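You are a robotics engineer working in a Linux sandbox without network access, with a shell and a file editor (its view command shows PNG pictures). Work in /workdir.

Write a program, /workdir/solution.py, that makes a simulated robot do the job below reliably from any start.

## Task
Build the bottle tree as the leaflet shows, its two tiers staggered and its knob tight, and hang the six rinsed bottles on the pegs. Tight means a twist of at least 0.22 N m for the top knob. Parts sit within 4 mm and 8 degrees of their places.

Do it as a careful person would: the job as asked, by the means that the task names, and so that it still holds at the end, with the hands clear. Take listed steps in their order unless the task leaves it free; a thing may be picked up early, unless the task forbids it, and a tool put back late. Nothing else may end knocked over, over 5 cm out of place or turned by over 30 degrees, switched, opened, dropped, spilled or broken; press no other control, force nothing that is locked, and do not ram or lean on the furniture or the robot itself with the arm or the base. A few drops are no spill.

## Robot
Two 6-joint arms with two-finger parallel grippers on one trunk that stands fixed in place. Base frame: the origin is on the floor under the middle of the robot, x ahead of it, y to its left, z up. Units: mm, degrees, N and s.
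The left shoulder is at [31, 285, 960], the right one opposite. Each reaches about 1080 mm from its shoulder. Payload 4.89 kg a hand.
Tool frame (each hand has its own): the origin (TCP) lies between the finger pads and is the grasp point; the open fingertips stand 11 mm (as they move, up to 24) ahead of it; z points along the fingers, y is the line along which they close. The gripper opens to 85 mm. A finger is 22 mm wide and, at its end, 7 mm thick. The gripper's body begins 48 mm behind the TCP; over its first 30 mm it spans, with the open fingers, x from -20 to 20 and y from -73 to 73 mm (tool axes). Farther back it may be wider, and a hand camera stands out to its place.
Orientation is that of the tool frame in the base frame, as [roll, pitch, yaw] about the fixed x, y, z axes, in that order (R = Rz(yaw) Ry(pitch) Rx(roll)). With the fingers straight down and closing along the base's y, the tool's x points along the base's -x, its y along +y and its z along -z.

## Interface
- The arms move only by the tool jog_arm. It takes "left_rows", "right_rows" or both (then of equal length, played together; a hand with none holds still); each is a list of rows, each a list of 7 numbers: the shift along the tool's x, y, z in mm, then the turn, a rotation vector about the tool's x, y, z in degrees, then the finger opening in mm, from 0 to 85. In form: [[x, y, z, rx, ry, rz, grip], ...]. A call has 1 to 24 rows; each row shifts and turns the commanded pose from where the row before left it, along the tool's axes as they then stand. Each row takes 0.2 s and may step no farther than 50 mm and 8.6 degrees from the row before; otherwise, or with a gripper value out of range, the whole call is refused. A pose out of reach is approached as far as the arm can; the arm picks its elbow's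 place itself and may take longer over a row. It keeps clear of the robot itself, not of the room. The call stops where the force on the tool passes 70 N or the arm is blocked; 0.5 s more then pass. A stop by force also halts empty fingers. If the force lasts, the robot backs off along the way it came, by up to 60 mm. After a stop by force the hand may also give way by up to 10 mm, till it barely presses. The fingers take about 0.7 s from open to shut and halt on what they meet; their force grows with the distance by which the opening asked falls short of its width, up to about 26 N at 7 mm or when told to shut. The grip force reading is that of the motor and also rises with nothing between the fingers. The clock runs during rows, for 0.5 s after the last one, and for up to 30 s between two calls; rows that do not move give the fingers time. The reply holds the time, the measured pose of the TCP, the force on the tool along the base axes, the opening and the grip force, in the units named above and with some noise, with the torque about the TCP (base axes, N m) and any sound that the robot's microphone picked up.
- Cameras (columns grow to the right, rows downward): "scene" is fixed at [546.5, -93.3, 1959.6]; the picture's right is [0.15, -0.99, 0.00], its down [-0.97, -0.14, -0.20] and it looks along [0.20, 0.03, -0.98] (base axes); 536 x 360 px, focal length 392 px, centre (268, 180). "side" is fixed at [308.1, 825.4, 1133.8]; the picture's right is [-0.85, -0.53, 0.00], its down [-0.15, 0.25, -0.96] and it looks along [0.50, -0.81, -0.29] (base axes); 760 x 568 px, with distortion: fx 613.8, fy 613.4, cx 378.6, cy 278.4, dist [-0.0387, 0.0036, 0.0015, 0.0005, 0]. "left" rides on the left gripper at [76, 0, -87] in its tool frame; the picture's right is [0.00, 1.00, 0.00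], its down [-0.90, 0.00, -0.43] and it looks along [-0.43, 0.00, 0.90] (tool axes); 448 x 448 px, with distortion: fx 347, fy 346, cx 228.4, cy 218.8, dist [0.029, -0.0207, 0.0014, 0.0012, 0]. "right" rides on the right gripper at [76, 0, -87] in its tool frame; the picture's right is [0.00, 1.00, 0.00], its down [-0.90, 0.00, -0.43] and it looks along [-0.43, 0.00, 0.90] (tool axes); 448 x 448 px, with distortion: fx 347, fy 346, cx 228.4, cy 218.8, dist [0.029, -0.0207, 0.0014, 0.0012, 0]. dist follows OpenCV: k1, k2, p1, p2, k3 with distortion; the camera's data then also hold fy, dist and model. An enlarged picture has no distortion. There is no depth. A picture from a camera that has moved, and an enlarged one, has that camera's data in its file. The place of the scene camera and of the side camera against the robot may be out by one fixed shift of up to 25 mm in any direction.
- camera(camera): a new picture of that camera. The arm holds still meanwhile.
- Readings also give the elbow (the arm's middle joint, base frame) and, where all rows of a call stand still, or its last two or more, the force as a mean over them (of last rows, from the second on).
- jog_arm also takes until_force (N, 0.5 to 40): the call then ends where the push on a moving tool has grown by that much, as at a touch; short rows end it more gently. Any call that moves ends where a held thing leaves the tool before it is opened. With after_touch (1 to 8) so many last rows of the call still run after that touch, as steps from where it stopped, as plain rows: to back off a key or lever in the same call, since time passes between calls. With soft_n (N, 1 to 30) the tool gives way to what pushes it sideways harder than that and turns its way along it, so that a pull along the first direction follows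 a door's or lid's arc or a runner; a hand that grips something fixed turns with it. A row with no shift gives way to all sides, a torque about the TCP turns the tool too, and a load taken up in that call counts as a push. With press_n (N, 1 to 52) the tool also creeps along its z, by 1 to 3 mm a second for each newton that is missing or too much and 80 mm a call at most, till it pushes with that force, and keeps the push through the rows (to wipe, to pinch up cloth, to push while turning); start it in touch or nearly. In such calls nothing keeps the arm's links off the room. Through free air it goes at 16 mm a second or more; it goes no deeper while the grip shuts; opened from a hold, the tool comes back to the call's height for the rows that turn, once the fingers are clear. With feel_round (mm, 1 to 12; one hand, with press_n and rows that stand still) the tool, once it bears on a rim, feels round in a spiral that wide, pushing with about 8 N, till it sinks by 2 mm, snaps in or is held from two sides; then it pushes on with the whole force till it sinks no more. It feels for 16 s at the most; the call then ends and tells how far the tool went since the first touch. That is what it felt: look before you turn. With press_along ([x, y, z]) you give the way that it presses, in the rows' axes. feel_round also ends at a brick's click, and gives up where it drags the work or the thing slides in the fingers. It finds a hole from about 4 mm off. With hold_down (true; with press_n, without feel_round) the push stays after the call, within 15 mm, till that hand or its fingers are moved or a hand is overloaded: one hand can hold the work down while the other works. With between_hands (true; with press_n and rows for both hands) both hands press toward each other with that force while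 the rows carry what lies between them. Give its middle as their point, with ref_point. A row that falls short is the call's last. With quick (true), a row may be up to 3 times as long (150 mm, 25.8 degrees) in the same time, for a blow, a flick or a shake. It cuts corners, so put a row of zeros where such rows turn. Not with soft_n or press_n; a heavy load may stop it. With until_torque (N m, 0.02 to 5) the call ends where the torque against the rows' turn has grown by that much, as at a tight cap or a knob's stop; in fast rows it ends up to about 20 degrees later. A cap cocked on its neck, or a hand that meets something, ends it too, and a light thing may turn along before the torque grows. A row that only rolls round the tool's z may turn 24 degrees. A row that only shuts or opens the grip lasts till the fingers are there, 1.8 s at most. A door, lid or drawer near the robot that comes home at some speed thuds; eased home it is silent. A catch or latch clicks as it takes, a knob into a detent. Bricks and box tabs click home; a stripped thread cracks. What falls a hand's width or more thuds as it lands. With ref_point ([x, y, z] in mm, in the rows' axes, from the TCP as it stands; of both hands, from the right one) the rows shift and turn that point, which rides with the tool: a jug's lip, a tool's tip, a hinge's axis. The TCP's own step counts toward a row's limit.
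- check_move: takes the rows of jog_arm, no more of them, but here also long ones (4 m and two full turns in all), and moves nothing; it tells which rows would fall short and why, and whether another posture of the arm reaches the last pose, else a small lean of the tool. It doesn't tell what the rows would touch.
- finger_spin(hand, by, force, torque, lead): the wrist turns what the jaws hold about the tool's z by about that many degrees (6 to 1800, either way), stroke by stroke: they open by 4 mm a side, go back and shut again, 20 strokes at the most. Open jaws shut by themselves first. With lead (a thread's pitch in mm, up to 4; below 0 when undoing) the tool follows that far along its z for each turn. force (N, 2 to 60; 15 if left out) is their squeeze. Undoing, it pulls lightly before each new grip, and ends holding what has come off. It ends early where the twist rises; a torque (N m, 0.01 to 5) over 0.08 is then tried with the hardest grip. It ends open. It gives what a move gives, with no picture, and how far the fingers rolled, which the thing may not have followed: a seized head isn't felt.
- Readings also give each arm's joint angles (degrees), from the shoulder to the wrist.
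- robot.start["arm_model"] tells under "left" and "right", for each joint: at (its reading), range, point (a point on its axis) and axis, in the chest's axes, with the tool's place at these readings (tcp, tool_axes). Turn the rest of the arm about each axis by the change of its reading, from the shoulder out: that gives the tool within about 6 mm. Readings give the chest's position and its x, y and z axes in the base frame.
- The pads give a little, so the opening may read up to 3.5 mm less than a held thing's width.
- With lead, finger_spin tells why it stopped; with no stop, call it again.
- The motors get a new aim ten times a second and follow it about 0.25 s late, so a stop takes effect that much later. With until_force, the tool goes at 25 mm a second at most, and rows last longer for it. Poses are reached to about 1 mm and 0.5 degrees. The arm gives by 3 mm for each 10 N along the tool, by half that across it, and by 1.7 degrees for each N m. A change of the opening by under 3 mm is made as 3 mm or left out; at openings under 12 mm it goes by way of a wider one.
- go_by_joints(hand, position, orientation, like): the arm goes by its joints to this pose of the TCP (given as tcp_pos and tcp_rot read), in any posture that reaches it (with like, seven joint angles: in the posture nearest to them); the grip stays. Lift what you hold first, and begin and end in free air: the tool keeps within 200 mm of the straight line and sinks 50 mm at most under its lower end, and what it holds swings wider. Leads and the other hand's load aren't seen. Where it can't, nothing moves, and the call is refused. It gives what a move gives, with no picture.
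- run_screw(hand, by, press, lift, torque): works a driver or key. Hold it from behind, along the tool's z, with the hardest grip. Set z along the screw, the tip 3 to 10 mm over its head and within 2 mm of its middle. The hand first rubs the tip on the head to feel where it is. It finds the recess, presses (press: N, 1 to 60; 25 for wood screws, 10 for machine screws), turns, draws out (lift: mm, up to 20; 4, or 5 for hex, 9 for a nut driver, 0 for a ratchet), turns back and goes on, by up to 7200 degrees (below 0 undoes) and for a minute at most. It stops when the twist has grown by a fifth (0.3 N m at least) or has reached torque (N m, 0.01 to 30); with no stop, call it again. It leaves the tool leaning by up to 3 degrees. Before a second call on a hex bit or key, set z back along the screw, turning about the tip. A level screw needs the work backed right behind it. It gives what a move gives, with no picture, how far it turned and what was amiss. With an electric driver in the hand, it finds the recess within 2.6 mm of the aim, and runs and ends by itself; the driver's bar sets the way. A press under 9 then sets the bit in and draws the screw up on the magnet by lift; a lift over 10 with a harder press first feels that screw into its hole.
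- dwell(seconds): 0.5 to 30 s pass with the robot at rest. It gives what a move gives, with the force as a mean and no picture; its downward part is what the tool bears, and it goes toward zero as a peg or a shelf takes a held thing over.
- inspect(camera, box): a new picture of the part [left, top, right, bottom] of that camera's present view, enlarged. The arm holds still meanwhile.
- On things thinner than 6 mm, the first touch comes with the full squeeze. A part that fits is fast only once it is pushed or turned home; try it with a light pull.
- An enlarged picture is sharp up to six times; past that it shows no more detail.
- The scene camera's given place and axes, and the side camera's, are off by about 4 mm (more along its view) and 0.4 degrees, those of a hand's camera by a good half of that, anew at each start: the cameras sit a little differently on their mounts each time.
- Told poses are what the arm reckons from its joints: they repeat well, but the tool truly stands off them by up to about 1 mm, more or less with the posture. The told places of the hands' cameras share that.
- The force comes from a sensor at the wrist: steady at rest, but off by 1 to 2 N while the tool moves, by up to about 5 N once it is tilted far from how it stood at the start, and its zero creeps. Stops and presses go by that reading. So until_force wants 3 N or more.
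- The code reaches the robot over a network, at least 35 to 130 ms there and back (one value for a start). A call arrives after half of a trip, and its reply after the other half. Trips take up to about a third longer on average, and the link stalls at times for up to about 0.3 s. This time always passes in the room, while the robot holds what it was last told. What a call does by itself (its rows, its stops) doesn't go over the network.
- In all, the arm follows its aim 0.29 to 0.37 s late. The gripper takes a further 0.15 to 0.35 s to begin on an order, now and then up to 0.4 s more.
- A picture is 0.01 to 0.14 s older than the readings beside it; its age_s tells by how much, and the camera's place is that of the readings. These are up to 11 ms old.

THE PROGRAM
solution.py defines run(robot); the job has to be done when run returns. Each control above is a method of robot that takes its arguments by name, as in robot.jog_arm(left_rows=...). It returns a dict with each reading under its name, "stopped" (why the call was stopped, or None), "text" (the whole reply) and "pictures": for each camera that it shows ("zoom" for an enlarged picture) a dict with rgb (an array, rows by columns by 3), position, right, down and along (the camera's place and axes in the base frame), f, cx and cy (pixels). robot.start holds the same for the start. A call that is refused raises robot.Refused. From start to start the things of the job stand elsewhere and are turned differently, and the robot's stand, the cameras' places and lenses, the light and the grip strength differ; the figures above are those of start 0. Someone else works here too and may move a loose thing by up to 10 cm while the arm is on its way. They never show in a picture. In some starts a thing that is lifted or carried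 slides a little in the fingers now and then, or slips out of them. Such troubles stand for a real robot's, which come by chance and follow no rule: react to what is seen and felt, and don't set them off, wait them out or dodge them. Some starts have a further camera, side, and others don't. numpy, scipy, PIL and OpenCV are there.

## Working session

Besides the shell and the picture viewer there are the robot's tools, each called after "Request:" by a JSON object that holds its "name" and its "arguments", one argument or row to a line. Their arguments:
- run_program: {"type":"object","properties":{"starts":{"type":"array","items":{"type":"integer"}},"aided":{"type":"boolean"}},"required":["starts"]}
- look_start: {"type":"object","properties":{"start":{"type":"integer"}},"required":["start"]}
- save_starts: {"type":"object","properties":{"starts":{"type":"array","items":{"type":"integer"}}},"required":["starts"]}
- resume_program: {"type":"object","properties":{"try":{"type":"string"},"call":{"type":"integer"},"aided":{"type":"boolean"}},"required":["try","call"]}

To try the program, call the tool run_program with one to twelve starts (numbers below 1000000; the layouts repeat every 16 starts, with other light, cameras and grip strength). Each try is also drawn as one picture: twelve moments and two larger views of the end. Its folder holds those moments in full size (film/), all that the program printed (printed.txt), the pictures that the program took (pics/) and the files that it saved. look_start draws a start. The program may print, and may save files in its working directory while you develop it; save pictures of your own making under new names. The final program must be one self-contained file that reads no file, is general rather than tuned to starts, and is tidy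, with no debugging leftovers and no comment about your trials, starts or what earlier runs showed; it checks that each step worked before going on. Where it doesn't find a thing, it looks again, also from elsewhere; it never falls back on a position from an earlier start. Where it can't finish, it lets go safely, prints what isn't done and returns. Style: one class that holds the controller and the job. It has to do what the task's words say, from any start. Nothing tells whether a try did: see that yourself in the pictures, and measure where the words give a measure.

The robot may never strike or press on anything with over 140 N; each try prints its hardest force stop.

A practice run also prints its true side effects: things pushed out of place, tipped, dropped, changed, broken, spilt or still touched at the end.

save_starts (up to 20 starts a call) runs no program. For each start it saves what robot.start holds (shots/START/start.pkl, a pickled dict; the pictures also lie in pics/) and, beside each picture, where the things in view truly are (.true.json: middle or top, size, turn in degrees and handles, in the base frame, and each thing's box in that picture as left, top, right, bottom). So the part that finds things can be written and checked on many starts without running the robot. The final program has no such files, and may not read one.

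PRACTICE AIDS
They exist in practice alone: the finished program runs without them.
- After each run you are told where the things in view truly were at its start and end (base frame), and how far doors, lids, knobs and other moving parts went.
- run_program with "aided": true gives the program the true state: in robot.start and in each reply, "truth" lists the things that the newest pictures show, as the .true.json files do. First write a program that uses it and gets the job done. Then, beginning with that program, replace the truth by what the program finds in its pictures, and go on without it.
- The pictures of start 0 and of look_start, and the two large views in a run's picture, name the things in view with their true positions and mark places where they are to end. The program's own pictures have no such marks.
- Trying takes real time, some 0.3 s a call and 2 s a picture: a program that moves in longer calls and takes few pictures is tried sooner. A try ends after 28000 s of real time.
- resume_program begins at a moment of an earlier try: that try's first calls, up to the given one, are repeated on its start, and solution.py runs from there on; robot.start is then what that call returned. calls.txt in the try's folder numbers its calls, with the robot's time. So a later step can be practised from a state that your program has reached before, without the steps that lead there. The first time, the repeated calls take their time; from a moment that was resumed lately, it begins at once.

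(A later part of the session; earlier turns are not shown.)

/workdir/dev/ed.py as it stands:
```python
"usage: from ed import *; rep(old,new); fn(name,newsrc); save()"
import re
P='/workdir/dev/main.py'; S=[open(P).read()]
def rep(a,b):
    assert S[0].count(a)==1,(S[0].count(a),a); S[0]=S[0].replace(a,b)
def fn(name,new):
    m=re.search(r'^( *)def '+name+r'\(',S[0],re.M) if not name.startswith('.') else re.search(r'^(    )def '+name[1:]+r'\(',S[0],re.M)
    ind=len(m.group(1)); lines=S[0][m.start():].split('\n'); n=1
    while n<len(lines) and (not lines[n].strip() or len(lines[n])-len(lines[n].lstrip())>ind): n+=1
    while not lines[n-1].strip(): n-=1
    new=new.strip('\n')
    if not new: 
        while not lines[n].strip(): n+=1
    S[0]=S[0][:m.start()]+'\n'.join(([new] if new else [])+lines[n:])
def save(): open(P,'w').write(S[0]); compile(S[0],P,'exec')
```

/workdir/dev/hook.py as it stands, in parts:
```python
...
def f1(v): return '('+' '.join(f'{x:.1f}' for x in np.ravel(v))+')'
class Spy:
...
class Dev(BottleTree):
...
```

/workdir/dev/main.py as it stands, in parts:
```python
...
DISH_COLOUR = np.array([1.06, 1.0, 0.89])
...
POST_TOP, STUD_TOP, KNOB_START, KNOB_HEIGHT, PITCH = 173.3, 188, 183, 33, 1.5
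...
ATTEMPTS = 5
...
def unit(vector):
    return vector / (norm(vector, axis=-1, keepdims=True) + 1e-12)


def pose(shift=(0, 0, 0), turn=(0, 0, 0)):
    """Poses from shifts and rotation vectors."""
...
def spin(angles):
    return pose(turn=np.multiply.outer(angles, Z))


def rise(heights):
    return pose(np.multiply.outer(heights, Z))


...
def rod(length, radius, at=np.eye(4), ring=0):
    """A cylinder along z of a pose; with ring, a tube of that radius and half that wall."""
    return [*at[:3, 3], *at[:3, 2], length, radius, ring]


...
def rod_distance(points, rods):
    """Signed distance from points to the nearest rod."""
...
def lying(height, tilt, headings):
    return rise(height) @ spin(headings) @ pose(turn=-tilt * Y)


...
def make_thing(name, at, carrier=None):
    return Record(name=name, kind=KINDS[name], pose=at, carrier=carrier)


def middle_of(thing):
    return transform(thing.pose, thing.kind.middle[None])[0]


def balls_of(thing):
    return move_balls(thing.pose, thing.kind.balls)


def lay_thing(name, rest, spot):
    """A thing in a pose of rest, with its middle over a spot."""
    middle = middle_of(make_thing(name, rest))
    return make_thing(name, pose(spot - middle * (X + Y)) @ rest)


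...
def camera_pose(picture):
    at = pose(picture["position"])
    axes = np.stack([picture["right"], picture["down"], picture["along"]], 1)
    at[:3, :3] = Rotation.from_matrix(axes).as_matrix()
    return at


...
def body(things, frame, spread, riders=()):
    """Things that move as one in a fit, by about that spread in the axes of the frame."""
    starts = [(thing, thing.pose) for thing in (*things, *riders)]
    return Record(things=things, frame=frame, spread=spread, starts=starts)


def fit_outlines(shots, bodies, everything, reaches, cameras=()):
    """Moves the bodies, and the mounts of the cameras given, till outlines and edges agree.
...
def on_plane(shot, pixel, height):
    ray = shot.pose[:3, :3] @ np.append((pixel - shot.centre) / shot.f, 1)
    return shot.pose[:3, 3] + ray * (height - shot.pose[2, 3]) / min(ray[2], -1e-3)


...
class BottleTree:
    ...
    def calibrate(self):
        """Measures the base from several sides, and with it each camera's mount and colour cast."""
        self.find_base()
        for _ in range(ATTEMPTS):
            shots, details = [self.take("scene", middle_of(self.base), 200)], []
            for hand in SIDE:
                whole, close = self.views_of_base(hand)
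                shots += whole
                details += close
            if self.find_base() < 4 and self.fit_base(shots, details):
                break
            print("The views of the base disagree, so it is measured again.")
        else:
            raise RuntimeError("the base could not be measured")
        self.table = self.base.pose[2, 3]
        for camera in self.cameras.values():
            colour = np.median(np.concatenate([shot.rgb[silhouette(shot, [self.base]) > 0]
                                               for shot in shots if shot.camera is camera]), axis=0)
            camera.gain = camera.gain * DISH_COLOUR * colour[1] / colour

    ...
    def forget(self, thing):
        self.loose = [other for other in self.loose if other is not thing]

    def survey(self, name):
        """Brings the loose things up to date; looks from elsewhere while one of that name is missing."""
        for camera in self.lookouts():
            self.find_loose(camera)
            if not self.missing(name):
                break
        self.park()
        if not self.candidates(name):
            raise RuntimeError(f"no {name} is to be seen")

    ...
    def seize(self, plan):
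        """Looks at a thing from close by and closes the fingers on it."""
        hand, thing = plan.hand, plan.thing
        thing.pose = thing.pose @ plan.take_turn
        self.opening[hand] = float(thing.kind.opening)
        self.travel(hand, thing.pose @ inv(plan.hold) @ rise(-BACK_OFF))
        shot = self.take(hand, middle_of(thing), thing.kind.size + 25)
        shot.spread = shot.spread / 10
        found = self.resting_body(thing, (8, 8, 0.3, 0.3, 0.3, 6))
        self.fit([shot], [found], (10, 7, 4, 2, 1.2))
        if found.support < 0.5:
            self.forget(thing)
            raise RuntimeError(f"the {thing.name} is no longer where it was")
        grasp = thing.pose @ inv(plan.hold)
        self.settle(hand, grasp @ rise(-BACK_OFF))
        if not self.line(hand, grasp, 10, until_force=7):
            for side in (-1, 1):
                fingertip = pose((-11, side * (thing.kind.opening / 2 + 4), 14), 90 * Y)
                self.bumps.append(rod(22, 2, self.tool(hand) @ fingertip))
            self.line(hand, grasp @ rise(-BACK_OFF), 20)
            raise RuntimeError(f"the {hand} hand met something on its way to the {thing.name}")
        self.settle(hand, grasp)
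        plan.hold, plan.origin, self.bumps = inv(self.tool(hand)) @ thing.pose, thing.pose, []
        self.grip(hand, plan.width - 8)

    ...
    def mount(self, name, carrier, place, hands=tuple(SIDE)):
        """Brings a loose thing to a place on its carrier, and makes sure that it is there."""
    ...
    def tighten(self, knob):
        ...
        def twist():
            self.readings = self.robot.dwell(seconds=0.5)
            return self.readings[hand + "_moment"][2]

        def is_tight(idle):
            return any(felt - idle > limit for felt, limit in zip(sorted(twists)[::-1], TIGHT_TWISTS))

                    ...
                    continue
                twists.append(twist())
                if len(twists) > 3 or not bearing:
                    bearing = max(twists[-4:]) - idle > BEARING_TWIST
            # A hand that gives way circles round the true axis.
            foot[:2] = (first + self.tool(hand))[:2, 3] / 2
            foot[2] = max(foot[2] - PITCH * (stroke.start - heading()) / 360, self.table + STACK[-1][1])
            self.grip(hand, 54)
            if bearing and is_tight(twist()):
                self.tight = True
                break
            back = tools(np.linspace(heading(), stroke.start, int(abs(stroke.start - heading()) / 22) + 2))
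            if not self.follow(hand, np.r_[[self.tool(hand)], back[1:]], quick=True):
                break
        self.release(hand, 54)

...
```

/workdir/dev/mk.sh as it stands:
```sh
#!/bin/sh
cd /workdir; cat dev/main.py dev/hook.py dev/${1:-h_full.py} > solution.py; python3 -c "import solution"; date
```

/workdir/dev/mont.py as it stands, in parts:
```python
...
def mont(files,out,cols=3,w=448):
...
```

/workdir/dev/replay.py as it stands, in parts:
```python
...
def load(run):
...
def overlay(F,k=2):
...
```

```bash
cd /workdir; md5sum solution.py dev/main.py; ls runs/025_start76; ls runs/025_start76/film; head -3 runs/025_start76/calls.txt | cut -c1-300; grep -n dwell runs/025_start76/calls.txt | tail -4 | cut -c1-400; cat runs/025_start76/printed.txt | head -8
```

```text
63625c9d5415c0eef667ae90ecaf80fd  solution.py
63625c9d5415c0eef667ae90ecaf80fd  dev/main.py
calls.txt
film
film.png
pics
printed.txt
solution.py
00_0s.png
01_41s.png
02_65s.png
03_105s.png
04_152s.png
05_216s.png
06_271s.png
07_379s.png
08_525s.png
09_682s.png
10_757s.png
11_846s.png
1 2.8 s jog_arm
2 5.5 s jog_arm
3 5.6 s inspect
533:533 609.9 s dwell
535:535 611.9 s dwell
537:537 613.9 s dwell
539:539 616.2 s dwell
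sleeve: stopped in row 7 (left hand): the held thing left the tool; the commanded pose is now the measured one
sleeve: the sleeve is no longer where it was
sleeve: the sleeve is no longer where it was
The sleeve is on.
The tier is on.
The sleeve is on.
The tier is on.
The knob is tight.
```

View /workdir/runs/025_start76/film.png

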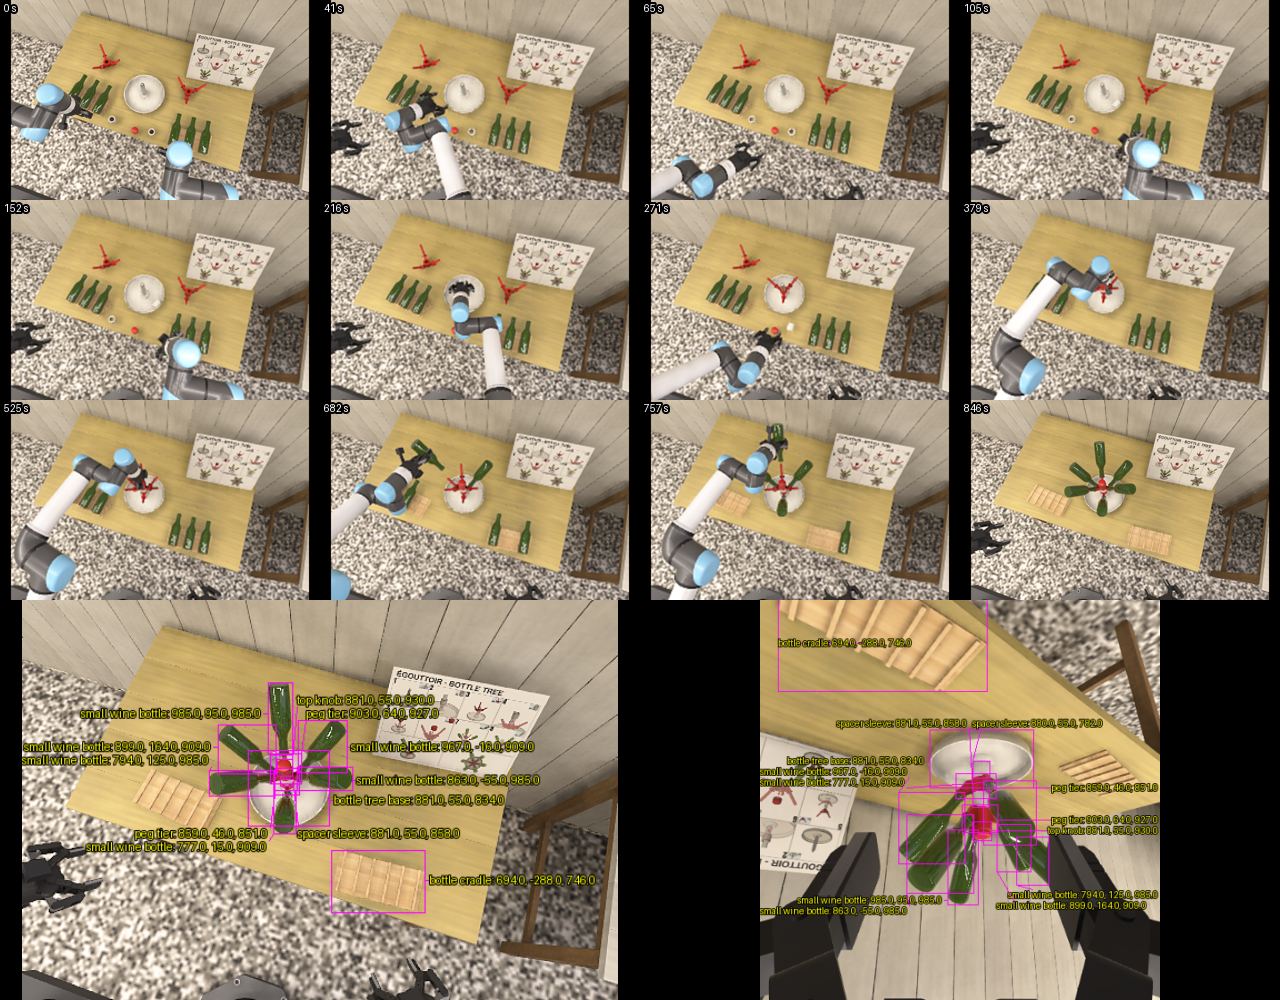

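View /workdir/runs/025_start81/film.png

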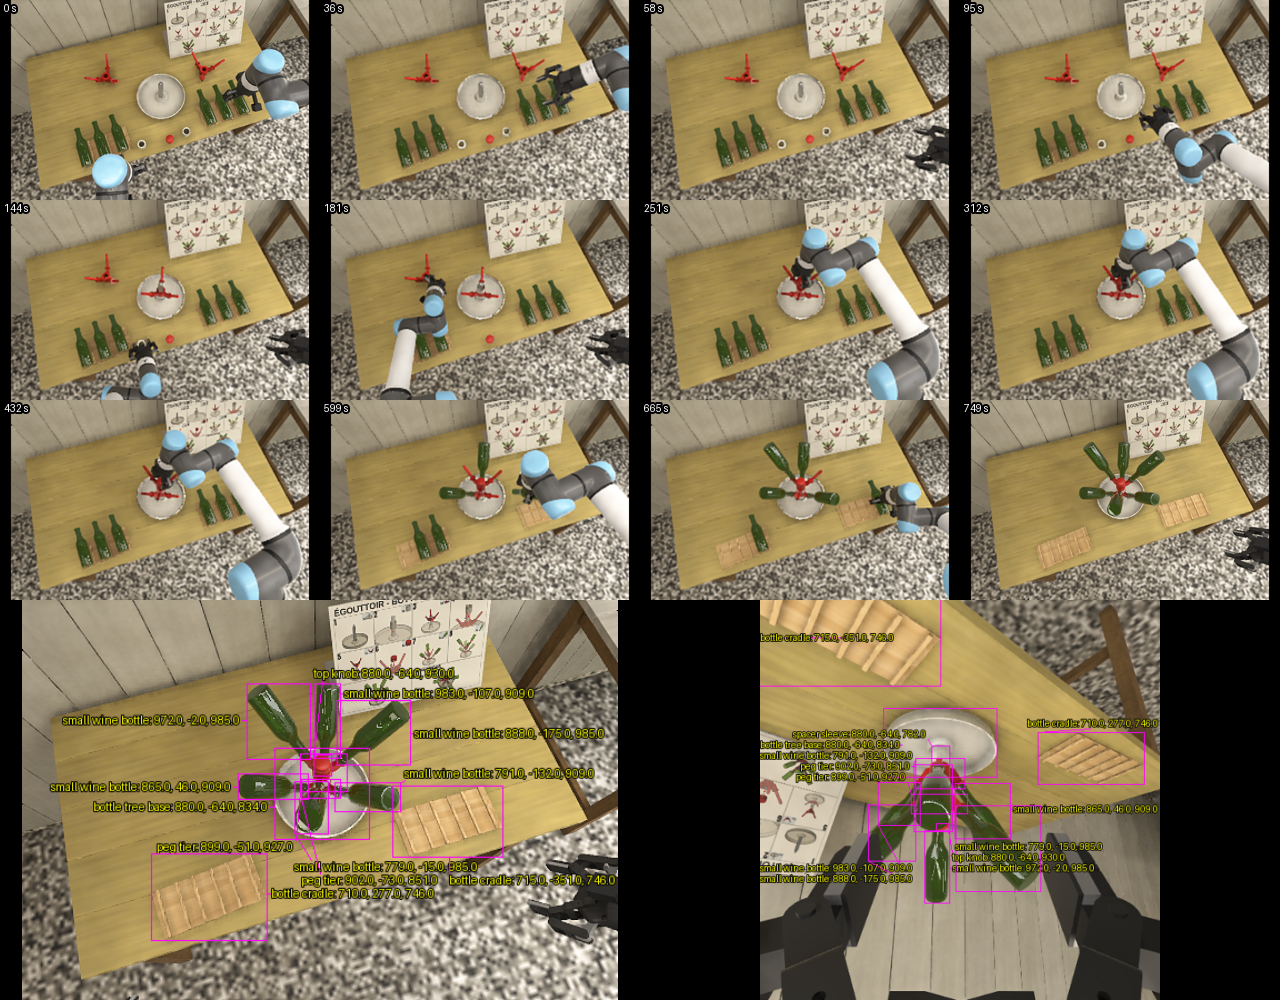

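```bash
cd /workdir/runs/025_start76; awk '$2>70 && $2<260' calls.txt | awk '{printf "%s:%s:%s ", $1,$2,substr($4,1,1)}'; echo; ls pics | head -3; ls pics | wc -l; cat ../../dev/mont.py
```

```text
77:71.4:j 78:73.3:j 79:74.2:j 80:76.5:j 81:78.3:j 82:79.6:j 83:83.5:j 84:83.6:i 85:83.7:i 86:83.8:i 87:83.9:i 88:84.0:i 89:84.1:i 90:84.2:i 91:84.3:i 92:84.4:i 93:84.5:i 94:84.8:i 95:84.9:i 96:85.0:i 97:85.1:i 98:85.4:i 99:85.5:i 100:85.7:i 101:85.8:i 102:85.9:i 103:86.0:i 104:86.1:i 105:86.3:i 106:86.5:i 107:86.6:i 108:86.7:i 109:86.8:i 110:86.9:i 111:87.0:i 112:87.1:i 113:90.3:i 114:90.4:i 115:91.1:i 116:91.2:i 117:91.4:i 118:91.5:i 119:91.7:i 120:91.8:i 121:91.9:i 122:92.2:i 123:92.3:i 124:92.4:i 125:92.5:i 126:92.8:i 127:92.9:i 128:93.0:i 129:93.2:i 130:93.4:i 131:93.5:i 132:93.6:i 133:93.7:i 134:93.9:i 135:94.0:i 136:94.1:i 137:94.2:i 138:94.4:i 139:94.5:i 140:94.6:i 141:97.8:i 142:97.8:i 143:104.9:j 144:108.5:j 145:108.5:i 146:111.8:j 147:113.9:j 148:114.0:i 149:114.0:i 150:114.1:i 151:114.3:i 152:114.3:i 153:114.4:i 154:114.5:i 155:114.7:i 156:115.0:i 157:115.1:i 158:115.3:i 159:115.5:i 160:115.6:i 161:115.7:i 162:116.0:i 163:116.1:i 164:116.2:i 165:116.4:i 166:116.5:i 167:116.7:i 168:116.8:i 169:116.9:i 170:117.1:i 171:117.2:i 172:117.3:i 173:117.5:i 174:117.6:i 175:117.7:i 176:117.8:i 177:121.0:i 178:121.1:i 179:125.1:j 180:125.2:i 181:125.4:i 182:125.6:i 183:125.7:i 184:125.8:i 185:126.0:i 186:126.1:i 187:126.3:i 188:126.5:i 189:126.6:i 190:126.9:i 191:127.1:i 192:127.2:i 193:127.4:i 194:127.5:i 195:127.6:i 196:127.8:i 197:128.0:i 198:128.1:i 199:128.4:i 200:128.7:i 201:128.8:i 202:129.2:i 203:129.4:i 204:129.5:i 205:129.7:i 206:129.8:i 207:129.9:i 208:130.2:i 209:130.4:i 210:134.1:i 211:134.2:i 212:138.1:j 213:138.2:i 214:138.3:i 215:138.4:i 216:138.5:i 217:138.7:i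 218:138.8:i 219:138.9:i 220:139.2:i 221:139.3:i 222:139.4:i 223:139.5:i 224:139.8:i 225:139.9:i 226:140.1:i 227:140.2:i 228:140.4:i 229:140.5:i 230:140.7:i 231:140.7:i 232:140.9:i 233:141.1:i 234:141.2:i 235:141.3:i 236:141.4:i 237:141.5:i 238:141.7:i 239:145.1:i 240:145.2:i 241:152.2:j 242:155.7:j 243:155.8:i 244:156.7:j 245:159.8:j 246:161.8:j 247:163.7:j 248:165.1:j 249:166.8:j 250:169.0:j 251:170.3:j 252:171.8:j 253:175.4:j 254:176.7:j 255:176.8:i 256:176.9:i 257:177.0:i 258:177.1:i 259:177.3:i 260:177.4:i 261:177.5:i 262:177.6:i 263:181.3:j 264:184.0:j 265:184.1:i 266:186.2:j 267:190.3:j 268:190.4:i 269:190.4:i 270:190.5:i 271:190.7:i 272:190.8:i 273:190.8:i 274:190.9:i 275:191.2:i 276:191.4:i 277:191.5:i 278:191.8:i 279:191.9:i 280:192.0:i 281:192.1:i 282:197.1:j 283:198.6:j 284:198.7:i 285:199.6:j 286:202.7:j 287:204.7:j 288:205.6:j 289:208.1:j 290:209.2:j 291:210.1:j 292:211.0:j 293:211.1:i 294:211.1:i 295:211.2:i 296:212.2:j 297:215.9:j 298:221.9:j 299:223.4:j 300:224.7:j 301:226.2:j 302:228.4:j 303:231.7:j 304:231.8:i 305:231.9:i 306:231.9:i 307:232.1:i 308:236.9:j 309:237.0:i 310:237.9:j 311:238.8:j 312:241.8:j 313:243.3:j 314:244.8:j 315:247.1:j 316:248.2:j 317:248.3:i 318:248.4:i 319:248.5:i 320:249.5:j 321:253.1:j 322:257.4:j 323:258.7:j 
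000_left.json
000_left.png
000_right.json
674
import sys,cv2,numpy as np
def mont(files,out,cols=3,w=448):
    ims=[]
    for f in files:
        im=cv2.imread(f) if isinstance(f,str) else f
        k=w/max(im.shape[:2]); im=cv2.resize(im,None,fx=k,fy=k,interpolation=cv2.INTER_AREA)
        c=np.zeros((w,w,3),np.uint8); c[:im.shape[0],:im.shape[1]]=im[:w,:w]
        if isinstance(f,str): cv2.putText(c,f.split('/')[-1][:-4],(3,12),0,.4,(255,0,255),1)
        ims.append(c)
    while len(ims)%cols: ims.append(np.zeros((w,w,3),np.uint8))
    cv2.imwrite(out,np.vstack([np.hstack(ims[i:i+cols]) for i in range(0,len(ims),cols)]))
if __name__=='__main__': mont(sys.argv[4:],sys.argv[1],int(sys.argv[2]),int(sys.argv[3]))
```

```bash
cd /workdir/runs/025_start76; python3 - <<'E'
import glob,sys
sys.path.insert(0,'/workdir/dev')
from mont import mont
calls=[l.split() for l in open('calls.txt')]
ins=[int(c[0]) for c in calls if c[3]=='inspect']
P=sorted(glob.glob('pics/*zoom*.png')); print(len(ins),len(P),P[:3])
pick=[113,141,145,177,210,239,243,265,284]
mont([P[ins.index(c)] for c in pick],'/workdir/pics/m76.png',3,420)
E
```

```text
333 333 ['pics/004_zoom.png', 'pics/005_zoom.png', 'pics/006_zoom.png']
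```

View /workdir/pics/m76.png

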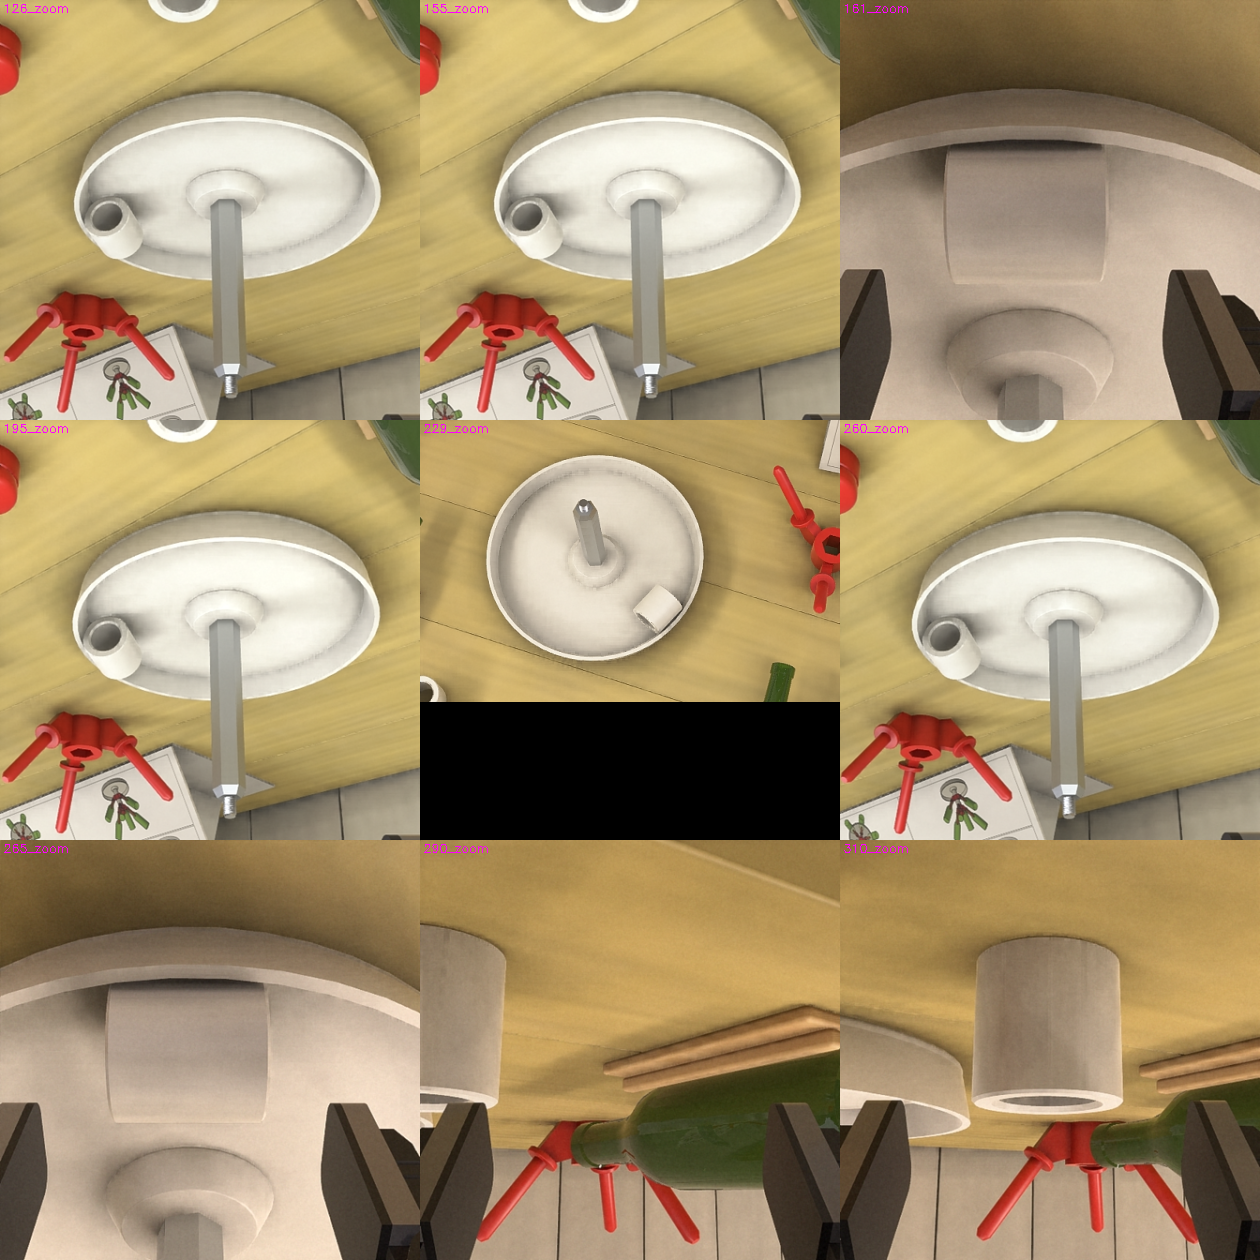

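```bash
cd /workdir/dev; cat > h_first.py <<'E'
def run(robot):
    s=Dev(Spy(robot)); s.calibrate(); s.mount("sleeve", s.base, rise(22))
E
./mk.sh h_first.py
```

```text
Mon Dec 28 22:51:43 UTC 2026
```

Request:
{"name": "run_program", "arguments": {
  "starts": [76],
  "aided": true
}}

```text
start 76: the program ran to its end; ended at 104 s after 103 calls; force stops 0; side effects: none; picture: runs/026_start76/film.png
truly, at the start (base frame, mm): bottle tree base middle [881.0, 55.0, 834.0], turned -99.0 degrees; spacer sleeve middle [666.0, 181.0, 760.0], turned -92.0 degrees; peg tier middle [1024.0, 370.0, 789.0], turned 38.0 degrees; small wine bottle middle [784.0, 456.0, 773.0], turned -96.0 degrees; small wine bottle middle [774.0, 369.0, 773.0], turned -96.0 degrees; small wine bottle middle [765.0, 281.0, 773.0], turned -96.0 degrees; spacer sleeve middle [669.0, -66.0, 760.0], turned 153.0 degrees; peg tier middle [951.0, -204.0, 789.0], turned -178.0 degrees; small wine bottle middle [726.0, -195.0, 773.0], turned -86.0 degrees; small wine bottle middle [732.0, -283.0, 773.0], turned -86.0 degrees; small wine bottle middle [738.0, -371.0, 773.0], turned -86.0 degrees; top knob middle [648.0, 33.0, 756.0], turned 173.0 degrees; bottle cradle middle [736.0, 370.0, 746.0], turned -96.0 degrees; bottle cradle middle [694.0, -288.0, 746.0], turned -86.0 degrees
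truly, at the end (base frame, mm): bottle tree base middle [881.0, 55.0, 834.0], turned -99.0 degrees; spacer sleeve middle [666.0, 181.0, 760.0], turned -92.0 degrees; peg tier middle [1024.0, 370.0, 789.0], turned 38.0 degrees; small wine bottle middle [784.0, 456.0, 773.0], turned -96.0 degrees; small wine bottle middle [774.0, 369.0, 773.0], turned -96.0 degrees; small wine bottle middle [765.0, 281.0, 773.0], turned -96.0 degrees; spacer sleeve middle [880.0, 55.0, 782.0], turned 175.0 degrees; peg tier middle [951.0, -204.0, 789.0], turned -178.0 degrees; small wine bottle middle [726.0, -195.0, 773.0], turned -86.0 degrees; small wine bottle middle [732.0, -283.0, 773.0], turned -86.0 degrees; small wine bottle middle [738.0, -371.0, 773.0], turned -86.0 degrees; top knob middle [648.0, 33.0, 756.0], turned 173.0 degrees; bottle cradle middle [694.0, -288.0, 746.0], turned -86.0 degrees
```

```bash
cd /workdir; cp dev/main.py solution.py; grep -E "identify sleeve|plan|seize sleeve|left the tool" runs/026_start76/moves.txt | cut -c1-200; cat dev/replay.py | head -40
```

```text
  identify sleeve by scene of 10 score 1.12 at (666.4 180.5 765.9) tilt 0 err (0.4 -0.5 0.9) truetilt 0
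  identify sleeve by scene of 10 score 1.13 at (669.4 -65.9 766.0) tilt 0 err (0.4 0.1 1.0) truetilt 0
  identify sleeve by scene of 1 score 1.10 at (666.5 180.4 765.8) tilt 0 err (0.5 -0.6 0.8) truetilt 0
  identify sleeve by scene of 1 score 1.13 at (669.5 -65.8 765.8) tilt 0 err (0.5 0.2 0.8) truetilt 0
  plan sleeve left cost 32 grasp (0.0 0.0 25.0) lean 50
  fit11 seize sleeve seen 128 sup 0.98 at (670.3 -65.5 740.7) moved (0.9 0.3 -0.1 0.1 0.2 -0.2) err (1.3 0.5 0.7)
import pickle,glob,sys,json,copy
sys.path.insert(0,'/workdir/dev')
import main; from main import *
import mont
exec(open('/workdir/dev/hook.py').read().split('class Spy')[0])
def load(run):
    d=glob.glob(f'/workdir/runs/{run}')[0]; out=[]
    pics=sorted(glob.glob(d+'/pics/*_zoom.json'),key=lambda f:int(f.split('/')[-1].split('_')[0])); J=[json.load(open(f)) for f in pics]
    with open(d+'/fits.pkl','rb') as f:
        while True:
            try: F=pickle.load(f)
            except EOFError: break
            for b in F['bodies']:
                if not isinstance(b.starts[0],tuple): b.starts=list(zip(b.things,b.starts))
            for t in F['ev']+[t for b in F['bodies'] for t,_ in b.starts]: t.kind=KINDS[t.name]
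            for sh in F['shots']:
                c=[(int(p.split('/')[-1].split('_')[0]),p) for p,j in zip(pics,J) if abs(j['f']-sh.f)<.11 and norm(j['position']-sh.told[:3,3])<.12 and norm(j['along']-sh.told[:3,2])<3e-4 and abs(j['cx']-.5-sh.centre[0])<.11]
                k=getattr(sh,'pic',None)
                sh.file=pics[k][:-4]+'png' if k is not None else min(c,key=lambda c:abs(c[0]-sh.call))[1][:-4]+'png'
            out.append(F)
    return out
def ready(F):
    F=copy.copy(F); F.update(pickle.loads(pickle.dumps({k:F[k] for k in('shots','bodies','ev','cameras')})))
    for sh in F['shots']: sh.rgb=cv2.imread(sh.file)[:,:,::-1].astype(np.float32)
    return F
def refit(F,reaches=None):
    fit_outlines(F['shots'],F['bodies'],F['ev'],reaches or F['reaches'],F['cameras']); return F
def overlay(F,k=2):
    ims=[]
    for sh in F['shots']:
        im=cv2.resize(sh.rgb[:,:,::-1].astype(np.uint8),None,fx=k,fy=k)
        for b in F['bodies']:
            for th in b.things:
                P,N=outline(sh,th,[o for o in F['ev'] if o is not th])
                if not len(P): continue
                px,dp=project(sh,P); sc=sh.f/np.median(dp); m,ok=find_edges(sh,th.kind.colour,px,N,np.clip(max(1.2,2*th.kind.haze)*sc,2.5,45))
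                for p,a,o in zip(px,m,ok): cv2.circle(im,tuple(int(round(v*k+(k-1)/2)) for v in p),2,(255,255,0) if o and abs(a)<max(1.2,max(.6,th.kind.haze)*sc) else (255,0,255),-1)
        ims.append(im)
    return ims
def err(F,b):
```

```bash
cd /workdir/dev; export OMP_NUM_THREADS=1; cat > t_dish.py <<'E'
from replay import *
D='/workdir/runs/025_start76/pics/'
def shot(n):
    j=json.load(open(f'{D}{n}_zoom.json')); rgb=cv2.imread(f'{D}{n}_zoom.png')[:,:,::-1].astype(np.float32)
    j={k:np.array(v) if isinstance(v,list) else v for k,v in j.items()}
    told=camera_pose(j); cam=Record(error=np.eye(4))
    s=Record(camera=cam,rgb=rgb,f=j['f'],centre=np.array([j['cx'],j['cy']])-.5,told=told,pose=told,arms=np.array([[0,0,-1000,1.]]),spread=np.repeat((.05,.006),3))
    c=np.median(rgb[250:330,150:300].reshape(-1,3),0); return s
base=make_thing('base',pose((881,55,740))@spin(-99))
for n in (161,265):
    s=shot(n); c=np.median(s.rgb[160:260,40:90].reshape(-1,3),0); s.rgb*= (DISH_COLOUR*c[1]/c).astype(np.float32)
    p=on_plane(s,np.array([200.,225.]),768); r=unit((p-base.pose[:3,3])*(X+Y)); head=np.degrees(np.arctan2(r[1],r[0]))+90
    ims=[]
    for d in [(0,0),(2,0),(-2,0),(0,2),(0,-2),(3,3),(25,0),(0,40),(-30,-30),(50,50)]:
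        th=lay_thing('sleeve',lying(20,90,head),p*(X+Y)+748*Z+np.array([*d,0])); b=body([th],pose(middle_of(th)),(8,8,.3,.3,.3,6))
        fit_outlines([s],[b],[base],(10,7,4,2,1.2)); print(n,d,b.seen,round(b.support,2),f1(middle_of(th)))
        if d==(0,0): cv2.imwrite(f'/workdir/pics/d{n}.png',overlay(dict(shots=[s],bodies=[b],ev=[base]),1)[0])
mont.mont(['/workdir/pics/d161.png','/workdir/pics/d265.png'],'/workdir/pics/m76.png',2,448)
E
python3 t_dish.py
```

```text
161 (0, 0) 126 0.61 (838.6 -32.3 767.8)
161 (2, 0) 126 0.6 (838.6 -32.3 767.8)
161 (-2, 0) 126 0.61 (838.6 -32.3 767.8)
161 (0, 2) 126 0.6 (838.6 -32.3 767.8)
161 (0, -2) 126 0.61 (838.6 -32.3 767.8)
161 (3, 3) 126 0.58 (838.6 -32.3 767.8)
161 (25, 0) 104 0.22 (862.0 -41.4 768.0)
161 (0, 40) 110 0.19 (837.2 13.5 768.0)
161 (-30, -30) 97 0.38 (807.3 -71.6 768.0)
161 (50, 50) 47 0.17 (893.1 24.0 768.0)
265 (0, 0) 127 0.67 (838.8 -32.6 767.8)
265 (2, 0) 127 0.67 (838.8 -32.6 767.8)
265 (-2, 0) 127 0.67 (838.8 -32.5 767.8)
265 (0, 2) 127 0.67 (838.8 -32.6 767.8)
265 (0, -2) 127 0.67 (838.8 -32.6 767.8)
265 (3, 3) 127 0.64 (838.9 -32.6 767.8)
265 (25, 0) 128 0.17 (860.1 -40.9 767.9)
265 (0, 40) 111 0.14 (837.7 11.5 768.0)
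265 (-30, -30) 97 0.3 (808.2 -72.4 768.0)
265 (50, 50) 48 0.21 (892.8 22.4 768.0)
```

View /workdir/pics/m76.png

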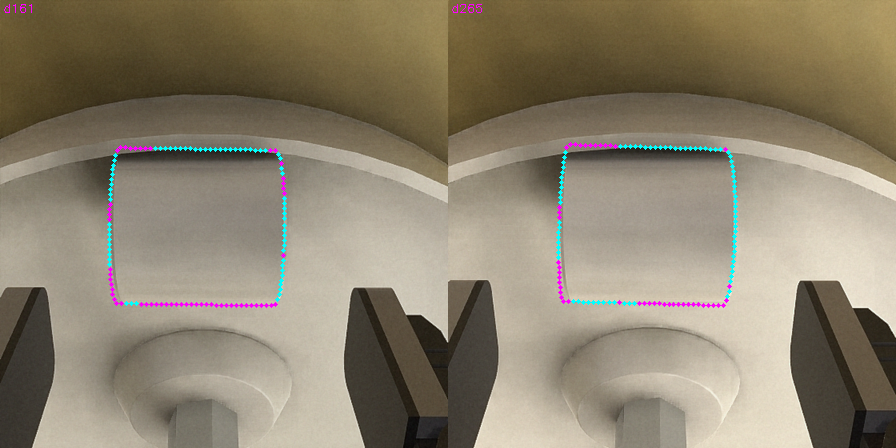

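```bash
cd /workdir/dev; export OMP_NUM_THREADS=1; export PYTHONPATH=.:$PYTHONPATH; python3 - <<'E'
from ed import *
fn('.candidates','''
    def in_dish(self, thing):
        dish = np.array([rod(POST_TOP, 122, self.base.pose)])
        return rod_distance(balls_of(thing)[:, :3], dish).min() < 0

    def candidates(self, name):
        """The loose things of that name. One that has fallen into the dish goes before the others."""
        things = [thing for thing in self.loose if thing.name == name]
        return [thing for thing in things if self.in_dish(thing)] or things
''')
rep('''        if found.support < 0.5:
            self.forget(thing)
''','''        faint = thing.name == "sleeve" and self.in_dish(thing)
        if found.support < (0.4 if faint else 0.5):
            self.forget(thing)
''')
rep('''        for _ in range(ATTEMPTS):
            felt_home = False''','''        for _ in range(2 * ATTEMPTS):
            felt_home = False''')
rep('''            if bearing and is_tight(twist()):
                self.tight = True
                break
''','''            idle = twist() if bearing else idle
            if bearing and is_tight(idle):
                print(f"The knob has taken a twist of {max(twists) - idle:.2f} N m.")
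                self.tight = True
                break
''')
save()
E
diff main.py main_v11.py; awk 'length>115' main.py; python3 t_syn.py '[-1,-7]'; cp main.py main_v12.py; cp main.py ../solution.py; cd ..; python3 -c "import solution"; md5sum solution.py
```

```text
943,946d942
<     def in_dish(self, thing):
<         dish = np.array([rod(POST_TOP, 122, self.base.pose)])
<         return rod_distance(balls_of(thing)[:, :3], dish).min() < 0
< 
950c946,947
<         return [thing for thing in things if self.in_dish(thing)] or things
---
>         dish = np.array([rod(POST_TOP, 122, self.base.pose)])
>         return [thing for thing in things if rod_distance(balls_of(thing)[:, :3], dish).min() < 0] or things
1037,1038c1034
<         faint = thing.name == "sleeve" and self.in_dish(thing)
<         if found.support < (0.4 if faint else 0.5):
---
>         if found.support < 0.5:
1231c1227
<         for _ in range(2 * ATTEMPTS):
---
>         for _ in range(ATTEMPTS):
1342,1344c1338
<             idle = twist() if bearing else idle
<             if bearing and is_tight(idle):
<                 print(f"The knob has taken a twist of {max(twists) - idle:.2f} N m.")
---
>             if bearing and is_tight(twist()):
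-1 (888.0 -59.0) 34 v3 v3 l32 r6 l33 l5 r15 [140] r29 l13 r14 l18 r12 l15
-7 (886.0 -44.0) 8 v3 v3 DRAWN(-25.0 -10.0) r31 r5 r30 l5 l14 [190] r14 l14 l16 r70 r13 l14
b5afc4b31d3d925356ad29fb0e993fbd  solution.py
```

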